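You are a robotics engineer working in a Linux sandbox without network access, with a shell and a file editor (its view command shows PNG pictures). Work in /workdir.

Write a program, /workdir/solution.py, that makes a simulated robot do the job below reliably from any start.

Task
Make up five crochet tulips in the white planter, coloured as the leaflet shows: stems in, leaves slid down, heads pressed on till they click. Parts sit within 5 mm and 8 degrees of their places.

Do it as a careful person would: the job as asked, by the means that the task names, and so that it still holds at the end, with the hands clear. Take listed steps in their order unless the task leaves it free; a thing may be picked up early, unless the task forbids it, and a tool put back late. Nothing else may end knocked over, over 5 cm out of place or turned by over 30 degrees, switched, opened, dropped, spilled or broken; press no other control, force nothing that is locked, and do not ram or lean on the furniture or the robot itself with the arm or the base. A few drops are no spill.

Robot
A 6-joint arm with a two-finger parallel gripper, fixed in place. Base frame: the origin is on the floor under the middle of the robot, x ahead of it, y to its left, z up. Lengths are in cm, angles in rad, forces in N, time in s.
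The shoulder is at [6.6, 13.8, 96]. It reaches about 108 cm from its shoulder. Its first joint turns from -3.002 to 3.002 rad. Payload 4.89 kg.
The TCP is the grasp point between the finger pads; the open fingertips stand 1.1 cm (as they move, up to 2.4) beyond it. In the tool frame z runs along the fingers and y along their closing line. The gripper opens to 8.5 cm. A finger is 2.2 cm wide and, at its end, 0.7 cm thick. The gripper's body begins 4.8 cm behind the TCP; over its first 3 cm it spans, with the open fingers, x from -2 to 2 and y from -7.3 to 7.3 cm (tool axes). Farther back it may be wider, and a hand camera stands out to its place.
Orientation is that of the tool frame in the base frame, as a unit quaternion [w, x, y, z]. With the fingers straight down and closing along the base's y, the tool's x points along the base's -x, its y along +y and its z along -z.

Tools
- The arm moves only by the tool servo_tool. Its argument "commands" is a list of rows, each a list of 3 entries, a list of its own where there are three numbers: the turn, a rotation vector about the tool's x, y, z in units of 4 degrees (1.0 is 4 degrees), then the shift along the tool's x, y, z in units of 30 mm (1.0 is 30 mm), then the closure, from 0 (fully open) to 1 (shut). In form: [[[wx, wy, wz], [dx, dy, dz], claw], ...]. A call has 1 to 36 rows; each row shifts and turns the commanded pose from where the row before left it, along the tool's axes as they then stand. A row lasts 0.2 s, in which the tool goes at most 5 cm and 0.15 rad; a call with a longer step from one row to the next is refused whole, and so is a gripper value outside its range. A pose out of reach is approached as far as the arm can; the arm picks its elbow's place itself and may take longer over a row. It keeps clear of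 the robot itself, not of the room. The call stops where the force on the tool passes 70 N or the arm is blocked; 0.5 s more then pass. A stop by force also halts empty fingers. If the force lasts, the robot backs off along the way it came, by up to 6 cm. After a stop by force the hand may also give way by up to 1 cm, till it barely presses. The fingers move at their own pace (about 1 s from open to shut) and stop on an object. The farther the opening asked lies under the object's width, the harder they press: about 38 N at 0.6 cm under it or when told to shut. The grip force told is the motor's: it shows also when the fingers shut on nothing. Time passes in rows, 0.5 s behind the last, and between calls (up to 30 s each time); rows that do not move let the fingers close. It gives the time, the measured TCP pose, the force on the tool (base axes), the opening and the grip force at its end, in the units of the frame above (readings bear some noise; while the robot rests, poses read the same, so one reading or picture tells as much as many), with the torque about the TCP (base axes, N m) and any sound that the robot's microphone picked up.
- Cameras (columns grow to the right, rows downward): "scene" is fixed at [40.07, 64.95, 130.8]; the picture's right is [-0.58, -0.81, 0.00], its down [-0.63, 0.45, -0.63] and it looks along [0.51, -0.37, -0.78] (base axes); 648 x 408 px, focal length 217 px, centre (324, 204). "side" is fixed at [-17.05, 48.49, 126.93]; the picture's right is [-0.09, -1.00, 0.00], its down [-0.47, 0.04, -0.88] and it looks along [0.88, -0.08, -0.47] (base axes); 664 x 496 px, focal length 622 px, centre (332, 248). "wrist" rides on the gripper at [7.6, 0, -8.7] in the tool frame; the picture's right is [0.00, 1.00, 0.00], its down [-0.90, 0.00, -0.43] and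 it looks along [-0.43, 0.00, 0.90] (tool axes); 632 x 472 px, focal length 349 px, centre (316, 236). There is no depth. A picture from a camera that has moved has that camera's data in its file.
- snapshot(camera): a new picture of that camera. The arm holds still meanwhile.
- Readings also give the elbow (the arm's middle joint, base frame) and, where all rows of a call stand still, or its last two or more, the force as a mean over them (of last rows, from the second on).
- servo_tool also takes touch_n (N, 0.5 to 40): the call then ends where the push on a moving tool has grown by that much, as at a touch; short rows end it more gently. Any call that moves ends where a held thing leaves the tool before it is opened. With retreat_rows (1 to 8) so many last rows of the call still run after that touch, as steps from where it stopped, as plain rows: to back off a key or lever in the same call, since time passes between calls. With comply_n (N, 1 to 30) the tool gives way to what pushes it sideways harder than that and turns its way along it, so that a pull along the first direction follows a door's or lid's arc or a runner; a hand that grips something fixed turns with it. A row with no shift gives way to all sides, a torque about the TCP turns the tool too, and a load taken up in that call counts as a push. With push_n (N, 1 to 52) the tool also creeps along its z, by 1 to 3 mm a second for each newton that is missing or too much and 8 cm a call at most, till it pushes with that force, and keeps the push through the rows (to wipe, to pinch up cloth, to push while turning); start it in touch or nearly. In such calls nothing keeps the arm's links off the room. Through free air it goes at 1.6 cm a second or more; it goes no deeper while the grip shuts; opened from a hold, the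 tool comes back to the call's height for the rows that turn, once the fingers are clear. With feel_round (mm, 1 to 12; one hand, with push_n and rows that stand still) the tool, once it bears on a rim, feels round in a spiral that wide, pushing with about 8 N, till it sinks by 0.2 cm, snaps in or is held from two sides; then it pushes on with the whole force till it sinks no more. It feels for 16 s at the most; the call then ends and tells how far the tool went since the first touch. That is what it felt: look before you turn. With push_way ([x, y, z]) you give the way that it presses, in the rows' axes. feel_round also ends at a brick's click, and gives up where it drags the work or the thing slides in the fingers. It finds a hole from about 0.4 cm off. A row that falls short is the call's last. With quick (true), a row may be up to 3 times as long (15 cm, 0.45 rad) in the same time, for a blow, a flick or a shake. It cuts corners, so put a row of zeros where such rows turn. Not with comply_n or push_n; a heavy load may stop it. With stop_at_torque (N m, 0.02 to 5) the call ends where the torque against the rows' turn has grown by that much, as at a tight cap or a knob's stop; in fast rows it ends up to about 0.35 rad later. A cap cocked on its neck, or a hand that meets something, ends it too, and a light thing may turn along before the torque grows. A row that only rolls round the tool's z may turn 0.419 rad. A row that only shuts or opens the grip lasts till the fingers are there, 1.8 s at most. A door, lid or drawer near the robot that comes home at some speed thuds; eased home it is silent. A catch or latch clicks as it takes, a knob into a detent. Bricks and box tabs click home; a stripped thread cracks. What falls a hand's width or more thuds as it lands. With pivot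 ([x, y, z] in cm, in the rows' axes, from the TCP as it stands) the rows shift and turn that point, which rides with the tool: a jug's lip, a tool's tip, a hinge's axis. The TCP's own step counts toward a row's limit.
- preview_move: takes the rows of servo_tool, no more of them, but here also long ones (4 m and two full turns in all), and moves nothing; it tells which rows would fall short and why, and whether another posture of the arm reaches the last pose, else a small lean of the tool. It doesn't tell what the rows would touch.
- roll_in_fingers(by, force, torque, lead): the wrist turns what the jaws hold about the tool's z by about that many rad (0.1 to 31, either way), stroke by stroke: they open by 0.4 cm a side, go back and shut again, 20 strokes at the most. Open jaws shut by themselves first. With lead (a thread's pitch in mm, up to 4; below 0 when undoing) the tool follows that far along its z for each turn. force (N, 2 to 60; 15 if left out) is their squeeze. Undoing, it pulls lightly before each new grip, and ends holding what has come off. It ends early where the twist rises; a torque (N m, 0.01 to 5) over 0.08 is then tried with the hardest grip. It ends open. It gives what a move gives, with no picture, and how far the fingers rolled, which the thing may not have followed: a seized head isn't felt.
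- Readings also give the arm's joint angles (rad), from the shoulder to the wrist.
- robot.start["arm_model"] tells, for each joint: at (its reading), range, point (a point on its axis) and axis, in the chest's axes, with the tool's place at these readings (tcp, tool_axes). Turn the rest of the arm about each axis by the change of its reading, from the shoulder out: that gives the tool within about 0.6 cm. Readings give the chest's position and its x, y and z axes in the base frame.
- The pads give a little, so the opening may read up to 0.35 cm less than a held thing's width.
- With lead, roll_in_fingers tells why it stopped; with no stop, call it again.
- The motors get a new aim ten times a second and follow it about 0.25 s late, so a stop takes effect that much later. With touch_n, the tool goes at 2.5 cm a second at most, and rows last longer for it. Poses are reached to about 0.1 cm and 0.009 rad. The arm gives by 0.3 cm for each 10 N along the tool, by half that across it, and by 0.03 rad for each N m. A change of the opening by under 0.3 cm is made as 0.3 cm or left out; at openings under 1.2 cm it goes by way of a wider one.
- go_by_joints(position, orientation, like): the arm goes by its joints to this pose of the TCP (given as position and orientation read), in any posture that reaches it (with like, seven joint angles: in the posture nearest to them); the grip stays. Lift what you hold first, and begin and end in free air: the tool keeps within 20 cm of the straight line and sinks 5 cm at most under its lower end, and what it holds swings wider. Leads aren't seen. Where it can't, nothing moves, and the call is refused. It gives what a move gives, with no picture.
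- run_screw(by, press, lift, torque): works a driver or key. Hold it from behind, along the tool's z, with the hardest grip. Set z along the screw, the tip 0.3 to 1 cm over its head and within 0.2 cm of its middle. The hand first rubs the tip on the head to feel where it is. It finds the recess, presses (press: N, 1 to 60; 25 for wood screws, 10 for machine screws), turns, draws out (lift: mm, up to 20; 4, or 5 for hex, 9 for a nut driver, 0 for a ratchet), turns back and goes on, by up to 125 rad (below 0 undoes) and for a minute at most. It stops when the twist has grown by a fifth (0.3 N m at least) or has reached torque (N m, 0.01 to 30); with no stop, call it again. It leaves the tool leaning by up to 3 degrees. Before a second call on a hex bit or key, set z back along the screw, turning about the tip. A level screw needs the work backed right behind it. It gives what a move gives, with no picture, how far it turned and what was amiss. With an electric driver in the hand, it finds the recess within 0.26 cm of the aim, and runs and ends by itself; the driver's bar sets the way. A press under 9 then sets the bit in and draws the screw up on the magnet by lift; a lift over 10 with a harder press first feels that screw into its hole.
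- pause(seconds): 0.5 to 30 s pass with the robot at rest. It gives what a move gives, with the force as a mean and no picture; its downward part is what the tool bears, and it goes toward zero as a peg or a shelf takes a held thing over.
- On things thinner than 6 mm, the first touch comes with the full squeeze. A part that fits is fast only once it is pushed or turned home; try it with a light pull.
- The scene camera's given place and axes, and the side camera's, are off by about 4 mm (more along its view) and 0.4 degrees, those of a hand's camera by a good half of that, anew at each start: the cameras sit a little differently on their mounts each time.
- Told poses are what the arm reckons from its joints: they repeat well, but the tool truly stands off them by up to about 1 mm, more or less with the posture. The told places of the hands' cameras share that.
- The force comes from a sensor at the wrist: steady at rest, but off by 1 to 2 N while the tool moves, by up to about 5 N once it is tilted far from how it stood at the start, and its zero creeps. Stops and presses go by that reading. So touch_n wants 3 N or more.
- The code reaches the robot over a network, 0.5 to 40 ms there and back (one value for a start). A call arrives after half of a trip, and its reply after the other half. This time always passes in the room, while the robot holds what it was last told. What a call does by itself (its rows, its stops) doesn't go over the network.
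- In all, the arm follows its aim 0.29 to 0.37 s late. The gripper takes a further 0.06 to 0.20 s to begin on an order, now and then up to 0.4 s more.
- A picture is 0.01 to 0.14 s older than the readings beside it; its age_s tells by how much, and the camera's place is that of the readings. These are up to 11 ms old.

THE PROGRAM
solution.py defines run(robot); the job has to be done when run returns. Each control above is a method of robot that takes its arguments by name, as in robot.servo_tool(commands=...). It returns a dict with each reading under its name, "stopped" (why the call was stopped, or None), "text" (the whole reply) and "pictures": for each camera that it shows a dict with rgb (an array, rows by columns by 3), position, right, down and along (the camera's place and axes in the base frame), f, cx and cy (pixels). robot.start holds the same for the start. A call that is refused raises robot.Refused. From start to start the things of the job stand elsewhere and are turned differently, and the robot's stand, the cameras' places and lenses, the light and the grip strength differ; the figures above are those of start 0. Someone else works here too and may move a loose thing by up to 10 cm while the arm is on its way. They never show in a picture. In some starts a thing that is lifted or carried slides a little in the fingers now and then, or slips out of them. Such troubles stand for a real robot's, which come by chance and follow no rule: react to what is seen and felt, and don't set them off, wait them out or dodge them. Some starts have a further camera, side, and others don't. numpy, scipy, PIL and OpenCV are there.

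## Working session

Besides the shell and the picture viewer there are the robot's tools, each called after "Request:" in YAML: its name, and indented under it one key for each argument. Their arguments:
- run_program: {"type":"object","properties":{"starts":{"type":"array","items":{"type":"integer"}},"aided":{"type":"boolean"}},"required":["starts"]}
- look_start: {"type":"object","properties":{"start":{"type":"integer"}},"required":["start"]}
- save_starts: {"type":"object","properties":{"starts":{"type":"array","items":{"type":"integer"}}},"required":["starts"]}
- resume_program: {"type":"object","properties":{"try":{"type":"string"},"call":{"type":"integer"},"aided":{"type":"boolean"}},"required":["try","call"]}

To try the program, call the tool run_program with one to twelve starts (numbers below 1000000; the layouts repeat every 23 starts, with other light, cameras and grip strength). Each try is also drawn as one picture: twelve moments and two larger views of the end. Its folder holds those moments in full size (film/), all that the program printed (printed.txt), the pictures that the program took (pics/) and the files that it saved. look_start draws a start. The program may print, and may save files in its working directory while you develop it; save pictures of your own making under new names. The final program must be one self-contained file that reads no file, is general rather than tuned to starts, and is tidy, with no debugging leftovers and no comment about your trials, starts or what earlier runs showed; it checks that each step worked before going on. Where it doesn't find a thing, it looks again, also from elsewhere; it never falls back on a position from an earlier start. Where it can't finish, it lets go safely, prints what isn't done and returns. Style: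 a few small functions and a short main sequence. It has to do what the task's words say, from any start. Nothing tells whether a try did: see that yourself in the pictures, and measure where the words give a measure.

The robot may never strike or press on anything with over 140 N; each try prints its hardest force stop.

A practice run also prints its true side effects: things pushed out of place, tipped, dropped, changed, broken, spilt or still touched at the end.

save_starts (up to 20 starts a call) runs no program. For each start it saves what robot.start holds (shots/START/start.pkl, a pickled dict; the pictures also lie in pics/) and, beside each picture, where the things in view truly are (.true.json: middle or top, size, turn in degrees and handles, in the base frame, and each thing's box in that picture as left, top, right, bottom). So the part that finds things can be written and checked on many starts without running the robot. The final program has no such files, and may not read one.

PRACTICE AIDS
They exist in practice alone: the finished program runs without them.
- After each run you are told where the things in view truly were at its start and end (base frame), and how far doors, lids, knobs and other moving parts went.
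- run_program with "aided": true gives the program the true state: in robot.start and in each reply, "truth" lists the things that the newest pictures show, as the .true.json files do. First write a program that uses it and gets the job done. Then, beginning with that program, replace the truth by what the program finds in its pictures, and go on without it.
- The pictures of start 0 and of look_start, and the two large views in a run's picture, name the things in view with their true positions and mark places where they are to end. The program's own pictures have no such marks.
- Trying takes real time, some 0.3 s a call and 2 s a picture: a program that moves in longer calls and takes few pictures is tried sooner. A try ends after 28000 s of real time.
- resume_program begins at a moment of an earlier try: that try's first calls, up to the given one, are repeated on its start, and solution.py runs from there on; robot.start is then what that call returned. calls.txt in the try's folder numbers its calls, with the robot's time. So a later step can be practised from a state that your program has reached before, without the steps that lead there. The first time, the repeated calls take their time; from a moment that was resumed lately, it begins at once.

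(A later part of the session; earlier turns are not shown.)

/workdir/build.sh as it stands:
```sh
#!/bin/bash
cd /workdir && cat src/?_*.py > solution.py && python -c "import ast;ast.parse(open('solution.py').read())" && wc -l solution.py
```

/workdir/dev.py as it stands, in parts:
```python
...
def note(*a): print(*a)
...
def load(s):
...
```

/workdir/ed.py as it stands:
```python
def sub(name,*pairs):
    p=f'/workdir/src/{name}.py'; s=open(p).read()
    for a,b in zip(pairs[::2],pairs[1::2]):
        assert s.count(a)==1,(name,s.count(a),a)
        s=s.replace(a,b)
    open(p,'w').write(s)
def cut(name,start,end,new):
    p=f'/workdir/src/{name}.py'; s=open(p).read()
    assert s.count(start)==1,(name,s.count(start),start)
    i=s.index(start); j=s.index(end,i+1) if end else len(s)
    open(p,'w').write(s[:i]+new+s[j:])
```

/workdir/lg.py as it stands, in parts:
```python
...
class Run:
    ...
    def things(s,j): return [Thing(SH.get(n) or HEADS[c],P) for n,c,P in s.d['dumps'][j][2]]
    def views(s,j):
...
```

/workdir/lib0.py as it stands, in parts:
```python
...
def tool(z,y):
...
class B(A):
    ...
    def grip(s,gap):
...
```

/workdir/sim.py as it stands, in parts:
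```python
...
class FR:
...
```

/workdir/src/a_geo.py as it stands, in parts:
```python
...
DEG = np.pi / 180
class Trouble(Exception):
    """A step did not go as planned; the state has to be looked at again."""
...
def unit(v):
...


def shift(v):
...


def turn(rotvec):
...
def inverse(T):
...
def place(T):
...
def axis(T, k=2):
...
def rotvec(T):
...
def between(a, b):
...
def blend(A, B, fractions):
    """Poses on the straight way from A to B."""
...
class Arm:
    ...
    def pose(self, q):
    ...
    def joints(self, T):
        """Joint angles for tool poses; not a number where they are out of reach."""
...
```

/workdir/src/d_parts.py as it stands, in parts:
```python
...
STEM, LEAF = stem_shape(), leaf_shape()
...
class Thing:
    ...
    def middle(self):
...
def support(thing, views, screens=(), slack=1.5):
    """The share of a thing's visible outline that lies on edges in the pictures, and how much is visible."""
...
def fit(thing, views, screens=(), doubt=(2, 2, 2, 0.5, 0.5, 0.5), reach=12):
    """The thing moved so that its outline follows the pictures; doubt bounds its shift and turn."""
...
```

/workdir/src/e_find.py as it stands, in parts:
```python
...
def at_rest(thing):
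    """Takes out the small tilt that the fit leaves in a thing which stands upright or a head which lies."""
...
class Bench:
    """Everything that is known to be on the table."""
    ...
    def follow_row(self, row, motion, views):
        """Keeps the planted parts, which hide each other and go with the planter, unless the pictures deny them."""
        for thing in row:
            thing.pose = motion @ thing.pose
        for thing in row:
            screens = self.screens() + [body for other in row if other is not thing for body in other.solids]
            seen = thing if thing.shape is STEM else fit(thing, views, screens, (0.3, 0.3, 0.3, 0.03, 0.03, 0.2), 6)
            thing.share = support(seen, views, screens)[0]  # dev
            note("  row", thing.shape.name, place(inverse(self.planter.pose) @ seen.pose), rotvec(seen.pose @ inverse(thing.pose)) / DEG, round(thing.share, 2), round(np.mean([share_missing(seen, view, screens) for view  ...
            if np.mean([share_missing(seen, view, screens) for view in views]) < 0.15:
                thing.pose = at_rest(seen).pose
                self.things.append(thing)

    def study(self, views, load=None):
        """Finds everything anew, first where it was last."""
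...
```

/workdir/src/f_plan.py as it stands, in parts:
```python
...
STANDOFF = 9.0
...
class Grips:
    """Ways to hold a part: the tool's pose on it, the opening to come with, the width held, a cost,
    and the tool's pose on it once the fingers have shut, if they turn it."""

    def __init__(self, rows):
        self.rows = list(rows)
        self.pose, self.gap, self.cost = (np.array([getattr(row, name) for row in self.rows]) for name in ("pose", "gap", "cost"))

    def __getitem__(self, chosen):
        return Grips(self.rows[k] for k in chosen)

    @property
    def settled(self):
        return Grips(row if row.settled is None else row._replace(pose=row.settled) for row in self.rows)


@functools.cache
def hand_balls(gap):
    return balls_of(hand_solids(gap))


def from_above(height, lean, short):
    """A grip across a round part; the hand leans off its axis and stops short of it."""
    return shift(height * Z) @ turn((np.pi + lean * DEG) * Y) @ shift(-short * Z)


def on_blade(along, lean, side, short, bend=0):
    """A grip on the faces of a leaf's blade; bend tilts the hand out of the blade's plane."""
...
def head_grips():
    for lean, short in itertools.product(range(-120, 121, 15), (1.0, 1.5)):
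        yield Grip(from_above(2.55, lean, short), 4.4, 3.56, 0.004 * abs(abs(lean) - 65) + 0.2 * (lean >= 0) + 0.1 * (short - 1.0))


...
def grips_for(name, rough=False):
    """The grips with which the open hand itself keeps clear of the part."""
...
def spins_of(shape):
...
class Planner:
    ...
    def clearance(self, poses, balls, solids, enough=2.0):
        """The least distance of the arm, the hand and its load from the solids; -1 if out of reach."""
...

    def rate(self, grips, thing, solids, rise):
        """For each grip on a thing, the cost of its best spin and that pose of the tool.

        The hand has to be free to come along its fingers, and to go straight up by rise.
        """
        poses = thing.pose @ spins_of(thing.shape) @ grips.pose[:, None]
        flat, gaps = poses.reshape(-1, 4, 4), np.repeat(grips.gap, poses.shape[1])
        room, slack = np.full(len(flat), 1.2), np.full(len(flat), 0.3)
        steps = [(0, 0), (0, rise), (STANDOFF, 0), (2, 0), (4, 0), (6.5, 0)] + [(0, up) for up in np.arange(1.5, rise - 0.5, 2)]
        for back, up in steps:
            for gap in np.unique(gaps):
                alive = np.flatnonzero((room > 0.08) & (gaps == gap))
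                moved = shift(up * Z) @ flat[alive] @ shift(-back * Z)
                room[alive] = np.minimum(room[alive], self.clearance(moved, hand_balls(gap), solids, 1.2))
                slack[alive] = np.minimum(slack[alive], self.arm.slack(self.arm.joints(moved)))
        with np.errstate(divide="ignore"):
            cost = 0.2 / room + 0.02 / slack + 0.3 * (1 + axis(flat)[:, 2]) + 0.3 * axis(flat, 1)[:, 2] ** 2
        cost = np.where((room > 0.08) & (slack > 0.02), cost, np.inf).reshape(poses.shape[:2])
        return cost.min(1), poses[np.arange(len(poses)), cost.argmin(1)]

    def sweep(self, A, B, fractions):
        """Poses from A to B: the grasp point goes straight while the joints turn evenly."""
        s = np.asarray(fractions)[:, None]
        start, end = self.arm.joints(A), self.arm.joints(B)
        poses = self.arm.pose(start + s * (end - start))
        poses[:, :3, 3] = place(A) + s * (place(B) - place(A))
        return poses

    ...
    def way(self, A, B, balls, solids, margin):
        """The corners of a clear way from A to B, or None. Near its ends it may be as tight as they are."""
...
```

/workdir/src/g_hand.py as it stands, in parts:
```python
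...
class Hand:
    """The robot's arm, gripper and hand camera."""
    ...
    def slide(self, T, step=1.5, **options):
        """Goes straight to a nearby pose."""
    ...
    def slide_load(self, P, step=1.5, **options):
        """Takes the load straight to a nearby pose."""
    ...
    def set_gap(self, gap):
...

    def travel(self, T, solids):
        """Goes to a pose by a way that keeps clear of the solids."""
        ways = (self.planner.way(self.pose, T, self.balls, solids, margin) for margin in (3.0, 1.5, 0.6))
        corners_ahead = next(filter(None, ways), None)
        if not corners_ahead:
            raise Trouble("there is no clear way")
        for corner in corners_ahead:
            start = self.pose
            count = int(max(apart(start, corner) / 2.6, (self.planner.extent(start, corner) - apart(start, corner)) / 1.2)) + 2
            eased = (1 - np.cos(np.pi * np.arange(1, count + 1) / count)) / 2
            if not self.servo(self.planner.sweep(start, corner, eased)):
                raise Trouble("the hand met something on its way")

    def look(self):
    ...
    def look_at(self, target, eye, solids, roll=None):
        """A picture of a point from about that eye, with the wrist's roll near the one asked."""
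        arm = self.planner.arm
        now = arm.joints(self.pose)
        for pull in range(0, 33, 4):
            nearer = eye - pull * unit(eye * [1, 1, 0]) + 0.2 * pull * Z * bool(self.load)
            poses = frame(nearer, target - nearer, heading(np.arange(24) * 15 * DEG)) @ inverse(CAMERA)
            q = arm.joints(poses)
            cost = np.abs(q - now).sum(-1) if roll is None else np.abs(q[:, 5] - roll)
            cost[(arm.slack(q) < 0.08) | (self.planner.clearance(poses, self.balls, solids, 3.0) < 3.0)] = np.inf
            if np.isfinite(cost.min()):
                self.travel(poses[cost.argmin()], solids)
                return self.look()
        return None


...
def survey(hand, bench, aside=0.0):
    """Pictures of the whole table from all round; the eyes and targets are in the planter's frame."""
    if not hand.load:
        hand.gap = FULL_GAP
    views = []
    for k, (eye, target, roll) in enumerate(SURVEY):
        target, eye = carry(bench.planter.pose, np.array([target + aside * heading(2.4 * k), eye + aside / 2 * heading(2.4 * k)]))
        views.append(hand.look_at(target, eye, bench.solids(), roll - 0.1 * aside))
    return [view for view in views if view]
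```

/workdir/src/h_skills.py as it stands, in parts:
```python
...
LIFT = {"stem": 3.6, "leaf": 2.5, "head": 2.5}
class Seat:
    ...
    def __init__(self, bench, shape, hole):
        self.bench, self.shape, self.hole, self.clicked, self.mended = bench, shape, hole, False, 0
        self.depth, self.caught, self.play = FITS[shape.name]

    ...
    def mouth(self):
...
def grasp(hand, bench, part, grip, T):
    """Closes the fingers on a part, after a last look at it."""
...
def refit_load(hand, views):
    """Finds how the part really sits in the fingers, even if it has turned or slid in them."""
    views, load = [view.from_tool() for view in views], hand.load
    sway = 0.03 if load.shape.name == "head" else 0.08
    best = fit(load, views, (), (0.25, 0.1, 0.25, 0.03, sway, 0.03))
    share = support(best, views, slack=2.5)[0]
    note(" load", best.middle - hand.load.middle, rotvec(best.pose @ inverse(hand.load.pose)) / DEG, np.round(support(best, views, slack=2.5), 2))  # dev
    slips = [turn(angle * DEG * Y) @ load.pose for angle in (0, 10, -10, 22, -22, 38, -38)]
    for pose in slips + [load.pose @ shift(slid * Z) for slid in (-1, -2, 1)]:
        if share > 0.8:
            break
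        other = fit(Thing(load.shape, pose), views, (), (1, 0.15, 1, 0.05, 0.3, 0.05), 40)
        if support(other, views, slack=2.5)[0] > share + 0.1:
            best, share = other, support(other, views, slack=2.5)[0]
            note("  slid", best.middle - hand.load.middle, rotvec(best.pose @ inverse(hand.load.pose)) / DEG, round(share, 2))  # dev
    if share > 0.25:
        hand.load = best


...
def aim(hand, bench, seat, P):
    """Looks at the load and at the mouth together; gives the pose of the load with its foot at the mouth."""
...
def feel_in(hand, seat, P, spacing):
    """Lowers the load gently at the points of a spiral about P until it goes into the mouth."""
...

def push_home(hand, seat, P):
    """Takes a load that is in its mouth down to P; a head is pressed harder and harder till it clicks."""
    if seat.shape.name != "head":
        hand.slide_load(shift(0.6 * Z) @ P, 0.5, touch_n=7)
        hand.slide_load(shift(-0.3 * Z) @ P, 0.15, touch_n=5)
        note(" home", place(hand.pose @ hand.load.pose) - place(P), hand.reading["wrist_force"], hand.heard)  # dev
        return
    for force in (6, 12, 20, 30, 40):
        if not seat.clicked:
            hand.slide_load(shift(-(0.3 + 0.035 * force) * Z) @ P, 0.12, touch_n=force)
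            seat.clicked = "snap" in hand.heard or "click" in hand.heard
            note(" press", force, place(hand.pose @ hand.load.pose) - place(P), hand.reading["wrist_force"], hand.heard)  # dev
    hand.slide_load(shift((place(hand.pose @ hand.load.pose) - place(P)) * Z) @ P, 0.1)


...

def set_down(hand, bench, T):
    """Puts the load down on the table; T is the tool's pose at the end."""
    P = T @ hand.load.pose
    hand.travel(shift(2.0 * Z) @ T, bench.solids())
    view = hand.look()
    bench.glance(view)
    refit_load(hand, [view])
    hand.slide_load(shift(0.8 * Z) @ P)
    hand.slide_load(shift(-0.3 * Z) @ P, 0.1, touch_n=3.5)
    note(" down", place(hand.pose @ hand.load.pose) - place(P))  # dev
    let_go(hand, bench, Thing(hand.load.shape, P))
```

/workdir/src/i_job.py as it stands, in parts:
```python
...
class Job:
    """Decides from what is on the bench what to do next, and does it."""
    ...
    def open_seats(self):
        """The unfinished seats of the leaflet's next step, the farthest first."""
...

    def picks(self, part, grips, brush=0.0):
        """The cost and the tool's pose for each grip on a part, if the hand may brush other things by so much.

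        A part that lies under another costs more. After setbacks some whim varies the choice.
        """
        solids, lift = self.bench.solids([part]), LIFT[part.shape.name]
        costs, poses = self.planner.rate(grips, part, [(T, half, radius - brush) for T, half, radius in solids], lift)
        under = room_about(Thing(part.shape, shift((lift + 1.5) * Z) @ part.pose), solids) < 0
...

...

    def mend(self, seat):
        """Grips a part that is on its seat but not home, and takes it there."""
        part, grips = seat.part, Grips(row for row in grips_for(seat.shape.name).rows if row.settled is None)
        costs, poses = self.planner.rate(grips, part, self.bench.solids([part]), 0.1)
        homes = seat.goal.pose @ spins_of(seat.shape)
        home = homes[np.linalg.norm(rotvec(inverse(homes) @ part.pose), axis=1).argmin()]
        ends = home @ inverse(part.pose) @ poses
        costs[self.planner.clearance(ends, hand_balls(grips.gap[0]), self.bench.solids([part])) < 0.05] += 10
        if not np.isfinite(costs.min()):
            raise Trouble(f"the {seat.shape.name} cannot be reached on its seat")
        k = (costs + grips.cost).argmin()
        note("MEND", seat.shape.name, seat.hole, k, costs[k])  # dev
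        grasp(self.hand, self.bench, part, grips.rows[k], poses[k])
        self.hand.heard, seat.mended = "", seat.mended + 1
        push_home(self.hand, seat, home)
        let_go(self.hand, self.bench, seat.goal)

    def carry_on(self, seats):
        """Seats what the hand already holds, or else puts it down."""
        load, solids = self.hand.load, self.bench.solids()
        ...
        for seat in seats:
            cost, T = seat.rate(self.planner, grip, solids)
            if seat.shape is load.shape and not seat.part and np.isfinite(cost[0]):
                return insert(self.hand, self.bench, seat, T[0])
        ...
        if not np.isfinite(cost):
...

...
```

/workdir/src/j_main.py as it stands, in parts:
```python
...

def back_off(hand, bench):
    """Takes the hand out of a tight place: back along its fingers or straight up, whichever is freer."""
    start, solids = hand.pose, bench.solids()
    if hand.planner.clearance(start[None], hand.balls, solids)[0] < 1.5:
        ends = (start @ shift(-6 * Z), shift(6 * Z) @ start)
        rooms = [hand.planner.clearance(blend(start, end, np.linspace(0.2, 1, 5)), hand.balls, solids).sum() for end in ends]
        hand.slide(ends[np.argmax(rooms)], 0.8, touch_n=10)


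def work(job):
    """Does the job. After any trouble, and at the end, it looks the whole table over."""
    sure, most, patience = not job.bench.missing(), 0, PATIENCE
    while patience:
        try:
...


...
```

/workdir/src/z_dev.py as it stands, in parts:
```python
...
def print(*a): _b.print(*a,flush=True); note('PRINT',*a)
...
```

View /workdir/v/a.png

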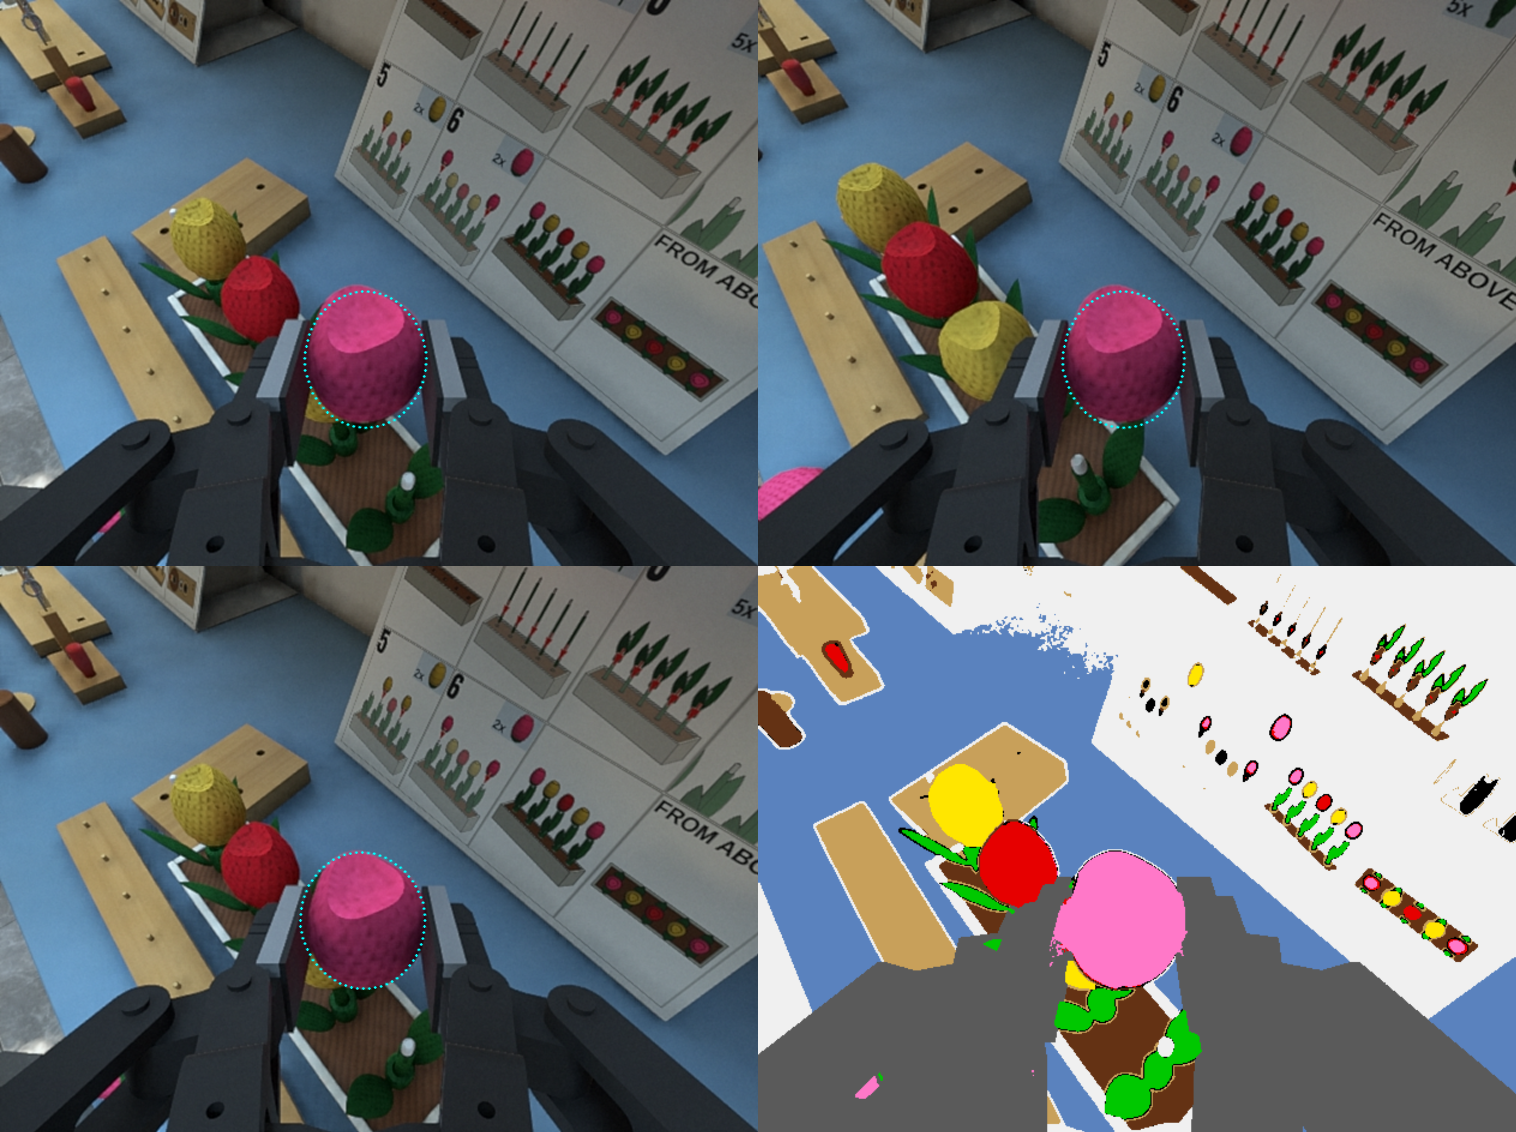

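```bash
cd /workdir && export OMP_NUM_THREADS=1 OPENBLAS_NUM_THREADS=1 && python - <<'E'
from ed import *
cut('f_plan','    def rate(self, grips, thing, solids, rise):','    def sweep','''    def costs(self, poses, gaps, solids, rise):
        """What each pose of the tool costs. The hand has to be free to come along its fingers, and to go up by rise."""
        room, slack = np.full(len(poses), 1.2), np.full(len(poses), 0.4)
        steps = [(0, 0), (0, rise), (STANDOFF, 0), (2, 0), (4, 0), (6.5, 0)] + [(0, up) for up in np.arange(1.5, rise - 0.5, 2)]
        for (back, up), gap in itertools.product(steps, np.unique(gaps)):
            alive = np.flatnonzero((room > 0.08) & (gaps == gap))
            moved = shift(up * Z) @ poses[alive] @ shift(-back * Z)
            room[alive] = np.minimum(room[alive], self.clearance(moved, hand_balls(gap), solids, 1.2))
            slack[alive] = np.minimum(slack[alive], self.arm.slack(self.arm.joints(moved)))
        with np.errstate(divide="ignore"):
            cost = 0.2 / room + 0.04 / slack + 0.3 * (1 + axis(poses)[:, 2]) + 0.3 * axis(poses, 1)[:, 2] ** 2
        return np.where((room > 0.08) & (slack > 0.02), cost, np.inf)

    def rate(self, grips, thing, solids, rise):
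        """For each grip on a thing, the cost of its best spin and that pose of the tool."""
        poses = thing.pose @ spins_of(thing.shape) @ grips.pose[:, None]
        costs = self.costs(poses.reshape(-1, 4, 4), np.repeat(grips.gap, poses.shape[1]), solids, rise).reshape(poses.shape[:2])
        return costs.min(1), poses[np.arange(len(poses)), costs.argmin(1)]

''')
sub('f_plan','+ 0.2 * (lean >= 0)','+ 0.4 * (lean >= 0)')
cut('i_job','    def mend(self, seat):','    def carry_on','''    def mend(self, seat):
        """Grips a part that is on its seat but not home, and takes it there."""
        part, grips = seat.part, Grips(row for row in grips_for(seat.shape.name).rows if row.settled is None)
        solids = self.bench.solids([part] + [other.part for other in self.seats if other.hole == seat.hole and other.shape is STEM])
        costs, poses = self.picks(part, grips, 0.2 * self.whim, 0.1)
        homes = seat.goal.pose @ spins_of(seat.shape)
        motion = homes[np.linalg.norm(rotvec(inverse(homes) @ part.pose), axis=1).argmin()] @ inverse(part.pose)
        costs += np.minimum(self.planner.costs(motion @ poses, grips.gap, solids, 0.1), 10)
        if not np.isfinite(costs.min()):
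            raise Trouble(f"the {seat.shape.name} cannot be reached on its seat")
        k = costs.argmin()
        note("MEND", seat.shape.name, seat.hole, k, costs[k], "t", self.hand.reading["clock"])  # dev
        grasp(self.hand, self.bench, part, grips.rows[k], poses[k])
        seat.mended += 1
        held = self.hand.pose @ self.hand.load.pose
        push_home(self.hand, seat, homes[np.linalg.norm(rotvec(inverse(homes) @ held), axis=1).argmin()])
        let_go(self.hand, self.bench, seat.goal)

''')
sub('i_job','def picks(self, part, grips, brush=0.0):','def picks(self, part, grips, brush=0.0, lift=None):',
'solids, lift = self.bench.solids([part]), LIFT[part.shape.name]\n        costs, poses = self.planner.rate(grips, part, [(T','solids, lift = self.bench.solids([part]), lift or LIFT[part.shape.name]\n        costs, poses = self.planner.rate(grips, part, [(T',
'''            if seat.shape is load.shape and not seat.part and np.isfinite(cost[0]):''','''            if seat.shape is load.shape and not seat.part and np.isfinite(cost[0]) and self.whim < 1:''')
cut('h_skills','def push_home(','def set_down','''def height_of(hand, P):
    return place(hand.pose @ hand.load.pose)[2] - place(P)[2]


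def push_home(hand, seat, P):
    """Takes a load that is in its mouth down to P. Tells whether it may be let go."""
    with contextlib.suppress(Trouble):
        if seat.shape.name == "head":
            return press_on(hand, seat, P)
        for force in (7, 10, 14, 18):
            hand.slide_load(shift((height_of(hand, P) + 0.3 * (force > 7)) * Z) @ P, 0.15)
            if hand.slide_load(shift(min(height_of(hand, P), 0.6) * Z) @ P, 0.5, touch_n=force):
                break
            note(" stuck", place(hand.pose @ hand.load.pose) - place(P), hand.reading["wrist_force"])  # dev
        hand.slide_load(shift(-0.3 * Z) @ P, 0.15, touch_n=5)
        note(" home", place(hand.pose @ hand.load.pose) - place(P), hand.reading["wrist_force"], hand.heard)  # dev
    if not hand.load:
        raise Trouble("the part has slipped out of the fingers")
    return True


def press_on(hand, seat, P):
    """Presses a head harder and harder till it clicks, unless it has missed the stem's tip."""
    hand.heard, clicked = "", seat.clicked
    for force in (6, 12, 20, 30, 42):
        hand.slide_load(shift(-(0.3 + 0.035 * force) * Z) @ P, 0.12, touch_n=force)
        note(" press", force, place(hand.pose @ hand.load.pose) - place(P), hand.reading["wrist_force"], hand.heard)  # dev
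        clicked = clicked or "snap" in hand.heard or "click" in hand.heard
        if clicked or abs(height_of(hand, P)) > 0.42:
            break
    seat.clicked = clicked or abs(height_of(hand, P)) < 0.2
    hand.slide_load(shift((height_of(hand, P) + 2.0 * (not seat.clicked)) * Z) @ P, 0.1 if seat.clicked else 0.4)
    return seat.clicked


def let_go(hand, bench, expected):
    """Opens, backs away, and looks whether the part has stayed as expected."""
    hand.load = None
    hand.set_gap(hand.grip.gap)
    bench.things.append(expected)
    hand.slide(hand.pose @ shift(-3 * Z), 0.6)
    poses = hand.pose @ shift(np.outer(np.linspace(3 - STANDOFF, 0, 7), Z))
    hand.slide(poses[np.argmax(hand.planner.arm.slack(hand.planner.arm.joints(poses)) > 0)])
    view, screens = hand.look(), bench.screens()
    seen = fit(expected, [view], screens, (0.15, 0.15, 0.1, 0.02, 0.02, 0.3))
    note(" left", seen.middle - expected.middle, rotvec(seen.pose @ inverse(expected.pose)) / DEG, np.round(support(seen, [view], screens), 2))  # dev
    if support(seen, [view], screens)[0] < 0.3:
        raise Trouble(f"the {expected.shape.name} has not stayed where it was put")
    expected.pose = at_rest(seen).pose


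def insert(hand, bench, seat, T):
    """Puts the load on its seat; T is the tool's pose at the end."""
    P = T @ hand.load.pose
    above = place(P)[2] - seat.mouth.middle[2]
    for attempt in range(3):
        start = aim(hand, bench, seat, P)
        line = shift(np.outer(np.linspace(above, 0, 6), Z)) @ start @ inverse(hand.load.pose)
        if hand.planner.clearance(line, hand_balls(round(hand.reading["finger_gap"], 1)), bench.solids()).min() < -0.1:
            raise Trouble("the part has shifted in the fingers")
        hand.travel(shift(1.2 * Z) @ line[-1], bench.solids())
        seat.clicked = seat.passed = False
        if feel_in(hand, seat, start, seat.play * (1 + 0.4 * attempt)):
            lean = (place(start) - place(P)) * (seat.shape is not STEM)
            found = place(hand.pose @ hand.load.pose) - place(start)
            if push_home(hand, seat, shift((found - lean) * [1, 1, 0] + above * Z) @ start):
                return let_go(hand, bench, seat.goal)
    raise Trouble(f"the {seat.shape.name} does not go in")


''')
sub('h_skills','''        self.bench, self.shape, self.hole, self.clicked, self.mended = bench, shape, hole, False, 0
''','''        self.bench, self.shape, self.hole = bench, shape, hole
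        self.clicked, self.passed, self.mended = False, False, 0
''',
'''    sway = 0.03 if load.shape.name == "head" else 0.08
''','''    sway, gain = (0.03, 0.25) if load.shape.name == "head" else (0.08, 0.12)
''','slack=2.5)[0] > share + 0.1:','slack=2.5)[0] > share + gain:')
cut('h_skills','''    @property
    def done(self):''','    def rate(self','''    @property
    def done(self):
        """Whether the part is home; one that has passed once, or resists mending, is judged less strictly."""
        part, goal = self.part, self.goal
        if not part:
            return False
        off, allowed = part.middle - goal.middle, 1.0 if self.passed else min(0.65 + 0.15 * self.mended, 1.0)
        home = abs(off[2]) < 0.45 and between(axis(part.pose), Z) < 7 * DEG
        if self.shape is LEAF:
            home &= abs(axis(part.pose, 0) @ axis(goal.pose, 1)) < np.sin(6.5 * DEG * allowed)
        elif self.shape is not STEM:
            home &= self.clicked and np.hypot(off[0], off[1]) < 0.5 * allowed
        self.passed |= home
        return home

''')
cut('j_main','def back_off(hand, bench):','def work','''def back_off(hand, bench):
    """Takes the hand out of a tight place or an awkward posture, the freest way."""
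    start, solids, planner = hand.pose, bench.solids(), hand.planner
    if planner.clearance(start[None], hand.balls, solids)[0] < 1.5:
        inward = unit((planner.arm.shoulder - place(start)) * [1, 1, 0])
        ways = (6 * Z,) if hand.load else (-6 * axis(start), 6 * Z)
        ends = [shift(way + pull * inward) @ start for way in ways for pull in (0, 2, 5, -4)]
        rooms = [planner.clearance(blend(start, end, np.linspace(0.2, 1, 5)), hand.balls, solids, 0.6) @ [1, 1, 1, 1, 3] for end in ends]
        hand.slide(ends[np.argmax(rooms)], 0.8, touch_n=10)


''')
E
./build.sh; python t8.py 018_start21 -1 21 | head -3
```

```text
1684 solution.pyTraceback (most recent call last):
  File "/workdir/t8.py", line 11, in <module>
    job.step()
    ~~~~~~~~^^
  File "<string>", line 159, in step
  File "<string>", line 137, in mend
  File "<string>", line 203, in let_go
  File "<string>", line 79, in look
AttributeError: 'FR' object has no attribute 'snapshot'
```

```bash
cd /workdir && export OMP_NUM_THREADS=1 OPENBLAS_NUM_THREADS=1 && grep -v '^  row' runs/018_start21/notes.txt | tail -28 | head -22 | cut -c1-150; python - <<'E'
from ed import *
sub('i_job','''        solids = self.bench.solids([part] + [other.part for other in self.seats if other.hole == seat.hole and other.shape is STEM])
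''','','grips.gap, solids, 0.1), 10)','grips.gap, self.bench.solids([part]), 0.1), 10)')
E
python - <<'E'
from lg import *
from sim import *
r=Run('018_start21'); th=r.things(-1); b=Bench(th[0]); b.things=th; b.study(r.views(-1))
st=pickle.load(open(f'shots/21/start.pkl','rb')); rb=FR(st); h=rb.h=Hand(rb); h.planner.level=b.level; job=Job(h,b)
n=r.d['dumps'][-1][0]; h.reading=dict(r.d['log'][n-1][1],text='',stopped=None); h.commanded=h.pose
for x in job.seats: x.clicked=bool(x.part)
seat=job.open_seats()[0]; print(seat.shape.name,seat.hole,seat.part)
part=seat.part; G=grips_for('leaf'); c,T=job.picks(part,G,0,0.1)
for k in np.argsort(c)[:6]:
    h.gap=G.gap[k]; S=T[k]@shift(-9*Z)
    print(k,c[k],h.planner.clearance(S[None],h.balls,b.solids()),h.planner.clearance(S[None],hand_balls(1.5),b.solids()),[bool(h.planner.way(h.pose,S,h.balls,b.solids(),m)) for m in (3,1.5,.6)])
E
```

```text
 press 20 [ 0.05 -0.1  -0.2 ] [-2.7, -2.7, 14.2] 
 press 30 [-0.12 -0.11 -0.72] [-5.6, -3.8, 10.4] 
 press 40 [-0.22 -0.13 -1.01] [-6.8, -2.9, 11.7] 
 left [0. 0. 0.] [ 0. -0.  0.] [ 0. 40.]
PRINT Looking again: the head has not stayed where it was put
STUDY pic 80 19 things; weakest [0.03 0.31 0.39]
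MEND leaf 4 3 1.0833814453638926
 look leaf [ 15.79 -78.78  80.5 ] [ 0.06  0.   -0.  ] [ 0.81 51.  ]
 grasp 0.19 31.9 [ 0.01  0.02 -0.04] [-0.2, -2.7, 1.4]
 home [-0.09  0.02  0.59] [-1.4, -3.2, -0.8] 
 left [ 0.    0.02 -0.01] [-0.1  -0.04  6.05] [ 0.14 62.  ]
PRINT Looking again: the leaf has not stayed where it was put
STUDY pic 91 18 things; weakest [0.07 0.1  0.35]
PRINT Looking again: there is no clear way
STUDY pic 109 18 things; weakest [0.07 0.11 0.42]
PRINT Looking again: there is no clear way
STUDY pic 127 18 things; weakest [0.05 0.12 0.4 ]
PRINT Looking again: there is no clear way
STUDY pic 145 18 things; weakest [0.07 0.12 0.36]
PRINT Looking again: there is no clear way
STUDY pic 163 18 things; weakest [0.07 0.11 0.39]
PRINT Looking again: there is no clear way
leaf 4 NoneTraceback (most recent call last):
  File "<stdin>", line 8, in <module>
  File "<string>", line 78, in picks
  File "<string>", line 150, in rate
AttributeError: 'NoneType' object has no attribute 'pose'
```

```bash
cd /workdir && export OMP_NUM_THREADS=1 OPENBLAS_NUM_THREADS=1 && python - <<'E'
from ed import *
cut('e_find','''            seen = thing if thing.shape is STEM else''','''            thing.share = support(seen''','''            spins = {"stem": (), "leaf": (0, 30, -30, 60, -60, 90), "head": (0,)}[thing.shape.name]
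            fits = [fit(Thing(thing.shape, thing.pose @ turn(spin * DEG * Z)), views, screens, (0.3, 0.3, 0.3, 0.03, 0.03, 0.3), 6) for spin in spins]
            seen = max(fits, key=lambda fitted: support(fitted, views, screens)[0], default=thing)
''')
cut('g_hand','    def travel(self, T, solids):','        for corner in corners_ahead','''    def route(self, T, solids):
        ways = (self.planner.way(self.pose, T, self.balls, solids, margin) for margin in (3.0, 1.5, 0.6))
        return next(filter(None, ways), None)

    def travel(self, T, solids):
        """Goes to a pose by a way that keeps clear of the solids."""
        corners_ahead = self.route(T, solids)
        if not corners_ahead:
            raise Trouble("there is no clear way")
''')
sub('g_hand','''            if np.isfinite(cost.min()):
                self.travel''','''            if np.isfinite(cost.min()) and self.route(poses[cost.argmin()], solids):
                self.travel''')
sub('g_hand','''    return [view for view in views if view]''','''    if sum(map(bool, views)) < 5:
        raise Trouble("the table cannot be looked over from here")
    return list(filter(None, views))''')
E
./build.sh; python - <<'E'
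from lg import *
r=Run('018_start21'); th=r.things(1); b=Bench(th[0]); b.things=th; t=time.time(); b.study(r.views(2)); print(len(b.things),time.time()-t)
E
grep -n "STUDY" runs/018_start{0,1,18}/notes.txt; grep '^  row' runs/018_start0/notes.txt
```

```text
1690 solution.py
  row stem [10.46 -0.    1.59] [ 0. -0. -0.] 0.59 0.0
  row stem [5.2  0.02 1.59] [-0. -0. -0.] 0.1 0.0
  row stem [ 0.05 -0.06  1.58] [ 0.  0. -0.] 0.35 0.0
  row stem [-4.97 -0.2   1.66] [-0.  0.  0.] 0.08 0.0
  row stem [-10.39  -0.02   1.6 ] [ 0. -0. -0.] 0.5 0.0
  row leaf [10.34 -0.03  5.16] [  0.15  -0.48 110.  ] 0.78 0.0
  row leaf [ 5.16 -0.09  5.24] [ -0.21   0.03 -20.01] 0.78 0.0
  row leaf [-0.04  0.01  5.23] [ 0.13 -0.2   0.05] 0.84 0.0
  row leaf [-5.15 -0.03  5.23] [ 0.09 -0.   -0.53] 0.87 0.0
  row leaf [-10.36  -0.07   5.19] [ 0.02 -0.07  0.03] 0.96 0.01
  row head [ 0.06 -0.11 14.71] [-1.08  0.45  0.37] 0.74 0.04
  row head [ 4.78 -0.18 14.71] [-0.5   0.32  0.54] 0.69 0.0
  row head [-5.15  0.02 14.68] [1.12 0.45 2.14] 0.77 0.0
19 7.593016147613525
runs/018_start0/notes.txt:1:STUDY pic 11 19 things; weakest [0.85 0.85 0.88]
runs/018_start0/notes.txt:152:STUDY pic 84 19 things; weakest [0.28 0.44 0.46]
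runs/018_start1/notes.txt:1:STUDY pic 12 19 things; weakest [0.67 0.78 0.78]
runs/018_start1/notes.txt:170:STUDY pic 94 19 things; weakest [0.33 0.47 0.52]
runs/018_start18/notes.txt:1:STUDY pic 11 19 things; weakest [0.74 0.75 0.8 ]
runs/018_start18/notes.txt:104:STUDY pic 66 18 things; weakest [0.19 0.51 0.54]
runs/018_start18/notes.txt:170:STUDY pic 99 19 things; weakest [0.32 0.33 0.48]
  row stem [10.39  0.01  1.6 ] [ 0.  0. -0.] 0.53 0.0
  row stem [ 5.26 -0.05  1.62] [0. 0. 0.] 0.48 0.0
  row stem [ 0.03 -0.02  1.61] [-0.  0.  0.] 0.46 0.0
  row stem [-5.22 -0.03  1.61] [ 0.  0. -0.] 0.44 0.0
  row stem [-10.47  -0.01   1.6 ] [-0. -0.  0.] 0.28 0.0
  row leaf [10.38  0.03  5.23] [ 0.06 -0.28 -0.05] 0.94 0.0
  row leaf [ 5.18 -0.06  5.21] [-0.09 -0.13 -1.06] 0.84 0.0
  row leaf [0.04 0.04 5.21] [ 0.03 -0.05 -0.61] 0.86 0.0
  row leaf [-5.2   0.08  5.2 ] [-0.05  0.09  0.19] 0.91 0.0
  row leaf [-10.36  -0.03   5.2 ] [-0.21  0.12 -0.67] 0.9 0.0
  row head [-0.06  0.04 14.79] [ 0.23 -0.46 -0.87] 0.77 0.0
  row head [ 5.26 -0.03 14.71] [-0.94 -0.4   5.58] 0.75 0.0
  row head [-5.21  0.01 14.72] [0.14 0.79 1.22] 0.72 0.0
  row head [10.32 -0.05 14.74] [-0.4   1.17 -1.72] 0.78 0.0
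  row head [-10.35  -0.04  14.72] [ 0.45  0.1  -0.66] 0.73 0.0
```

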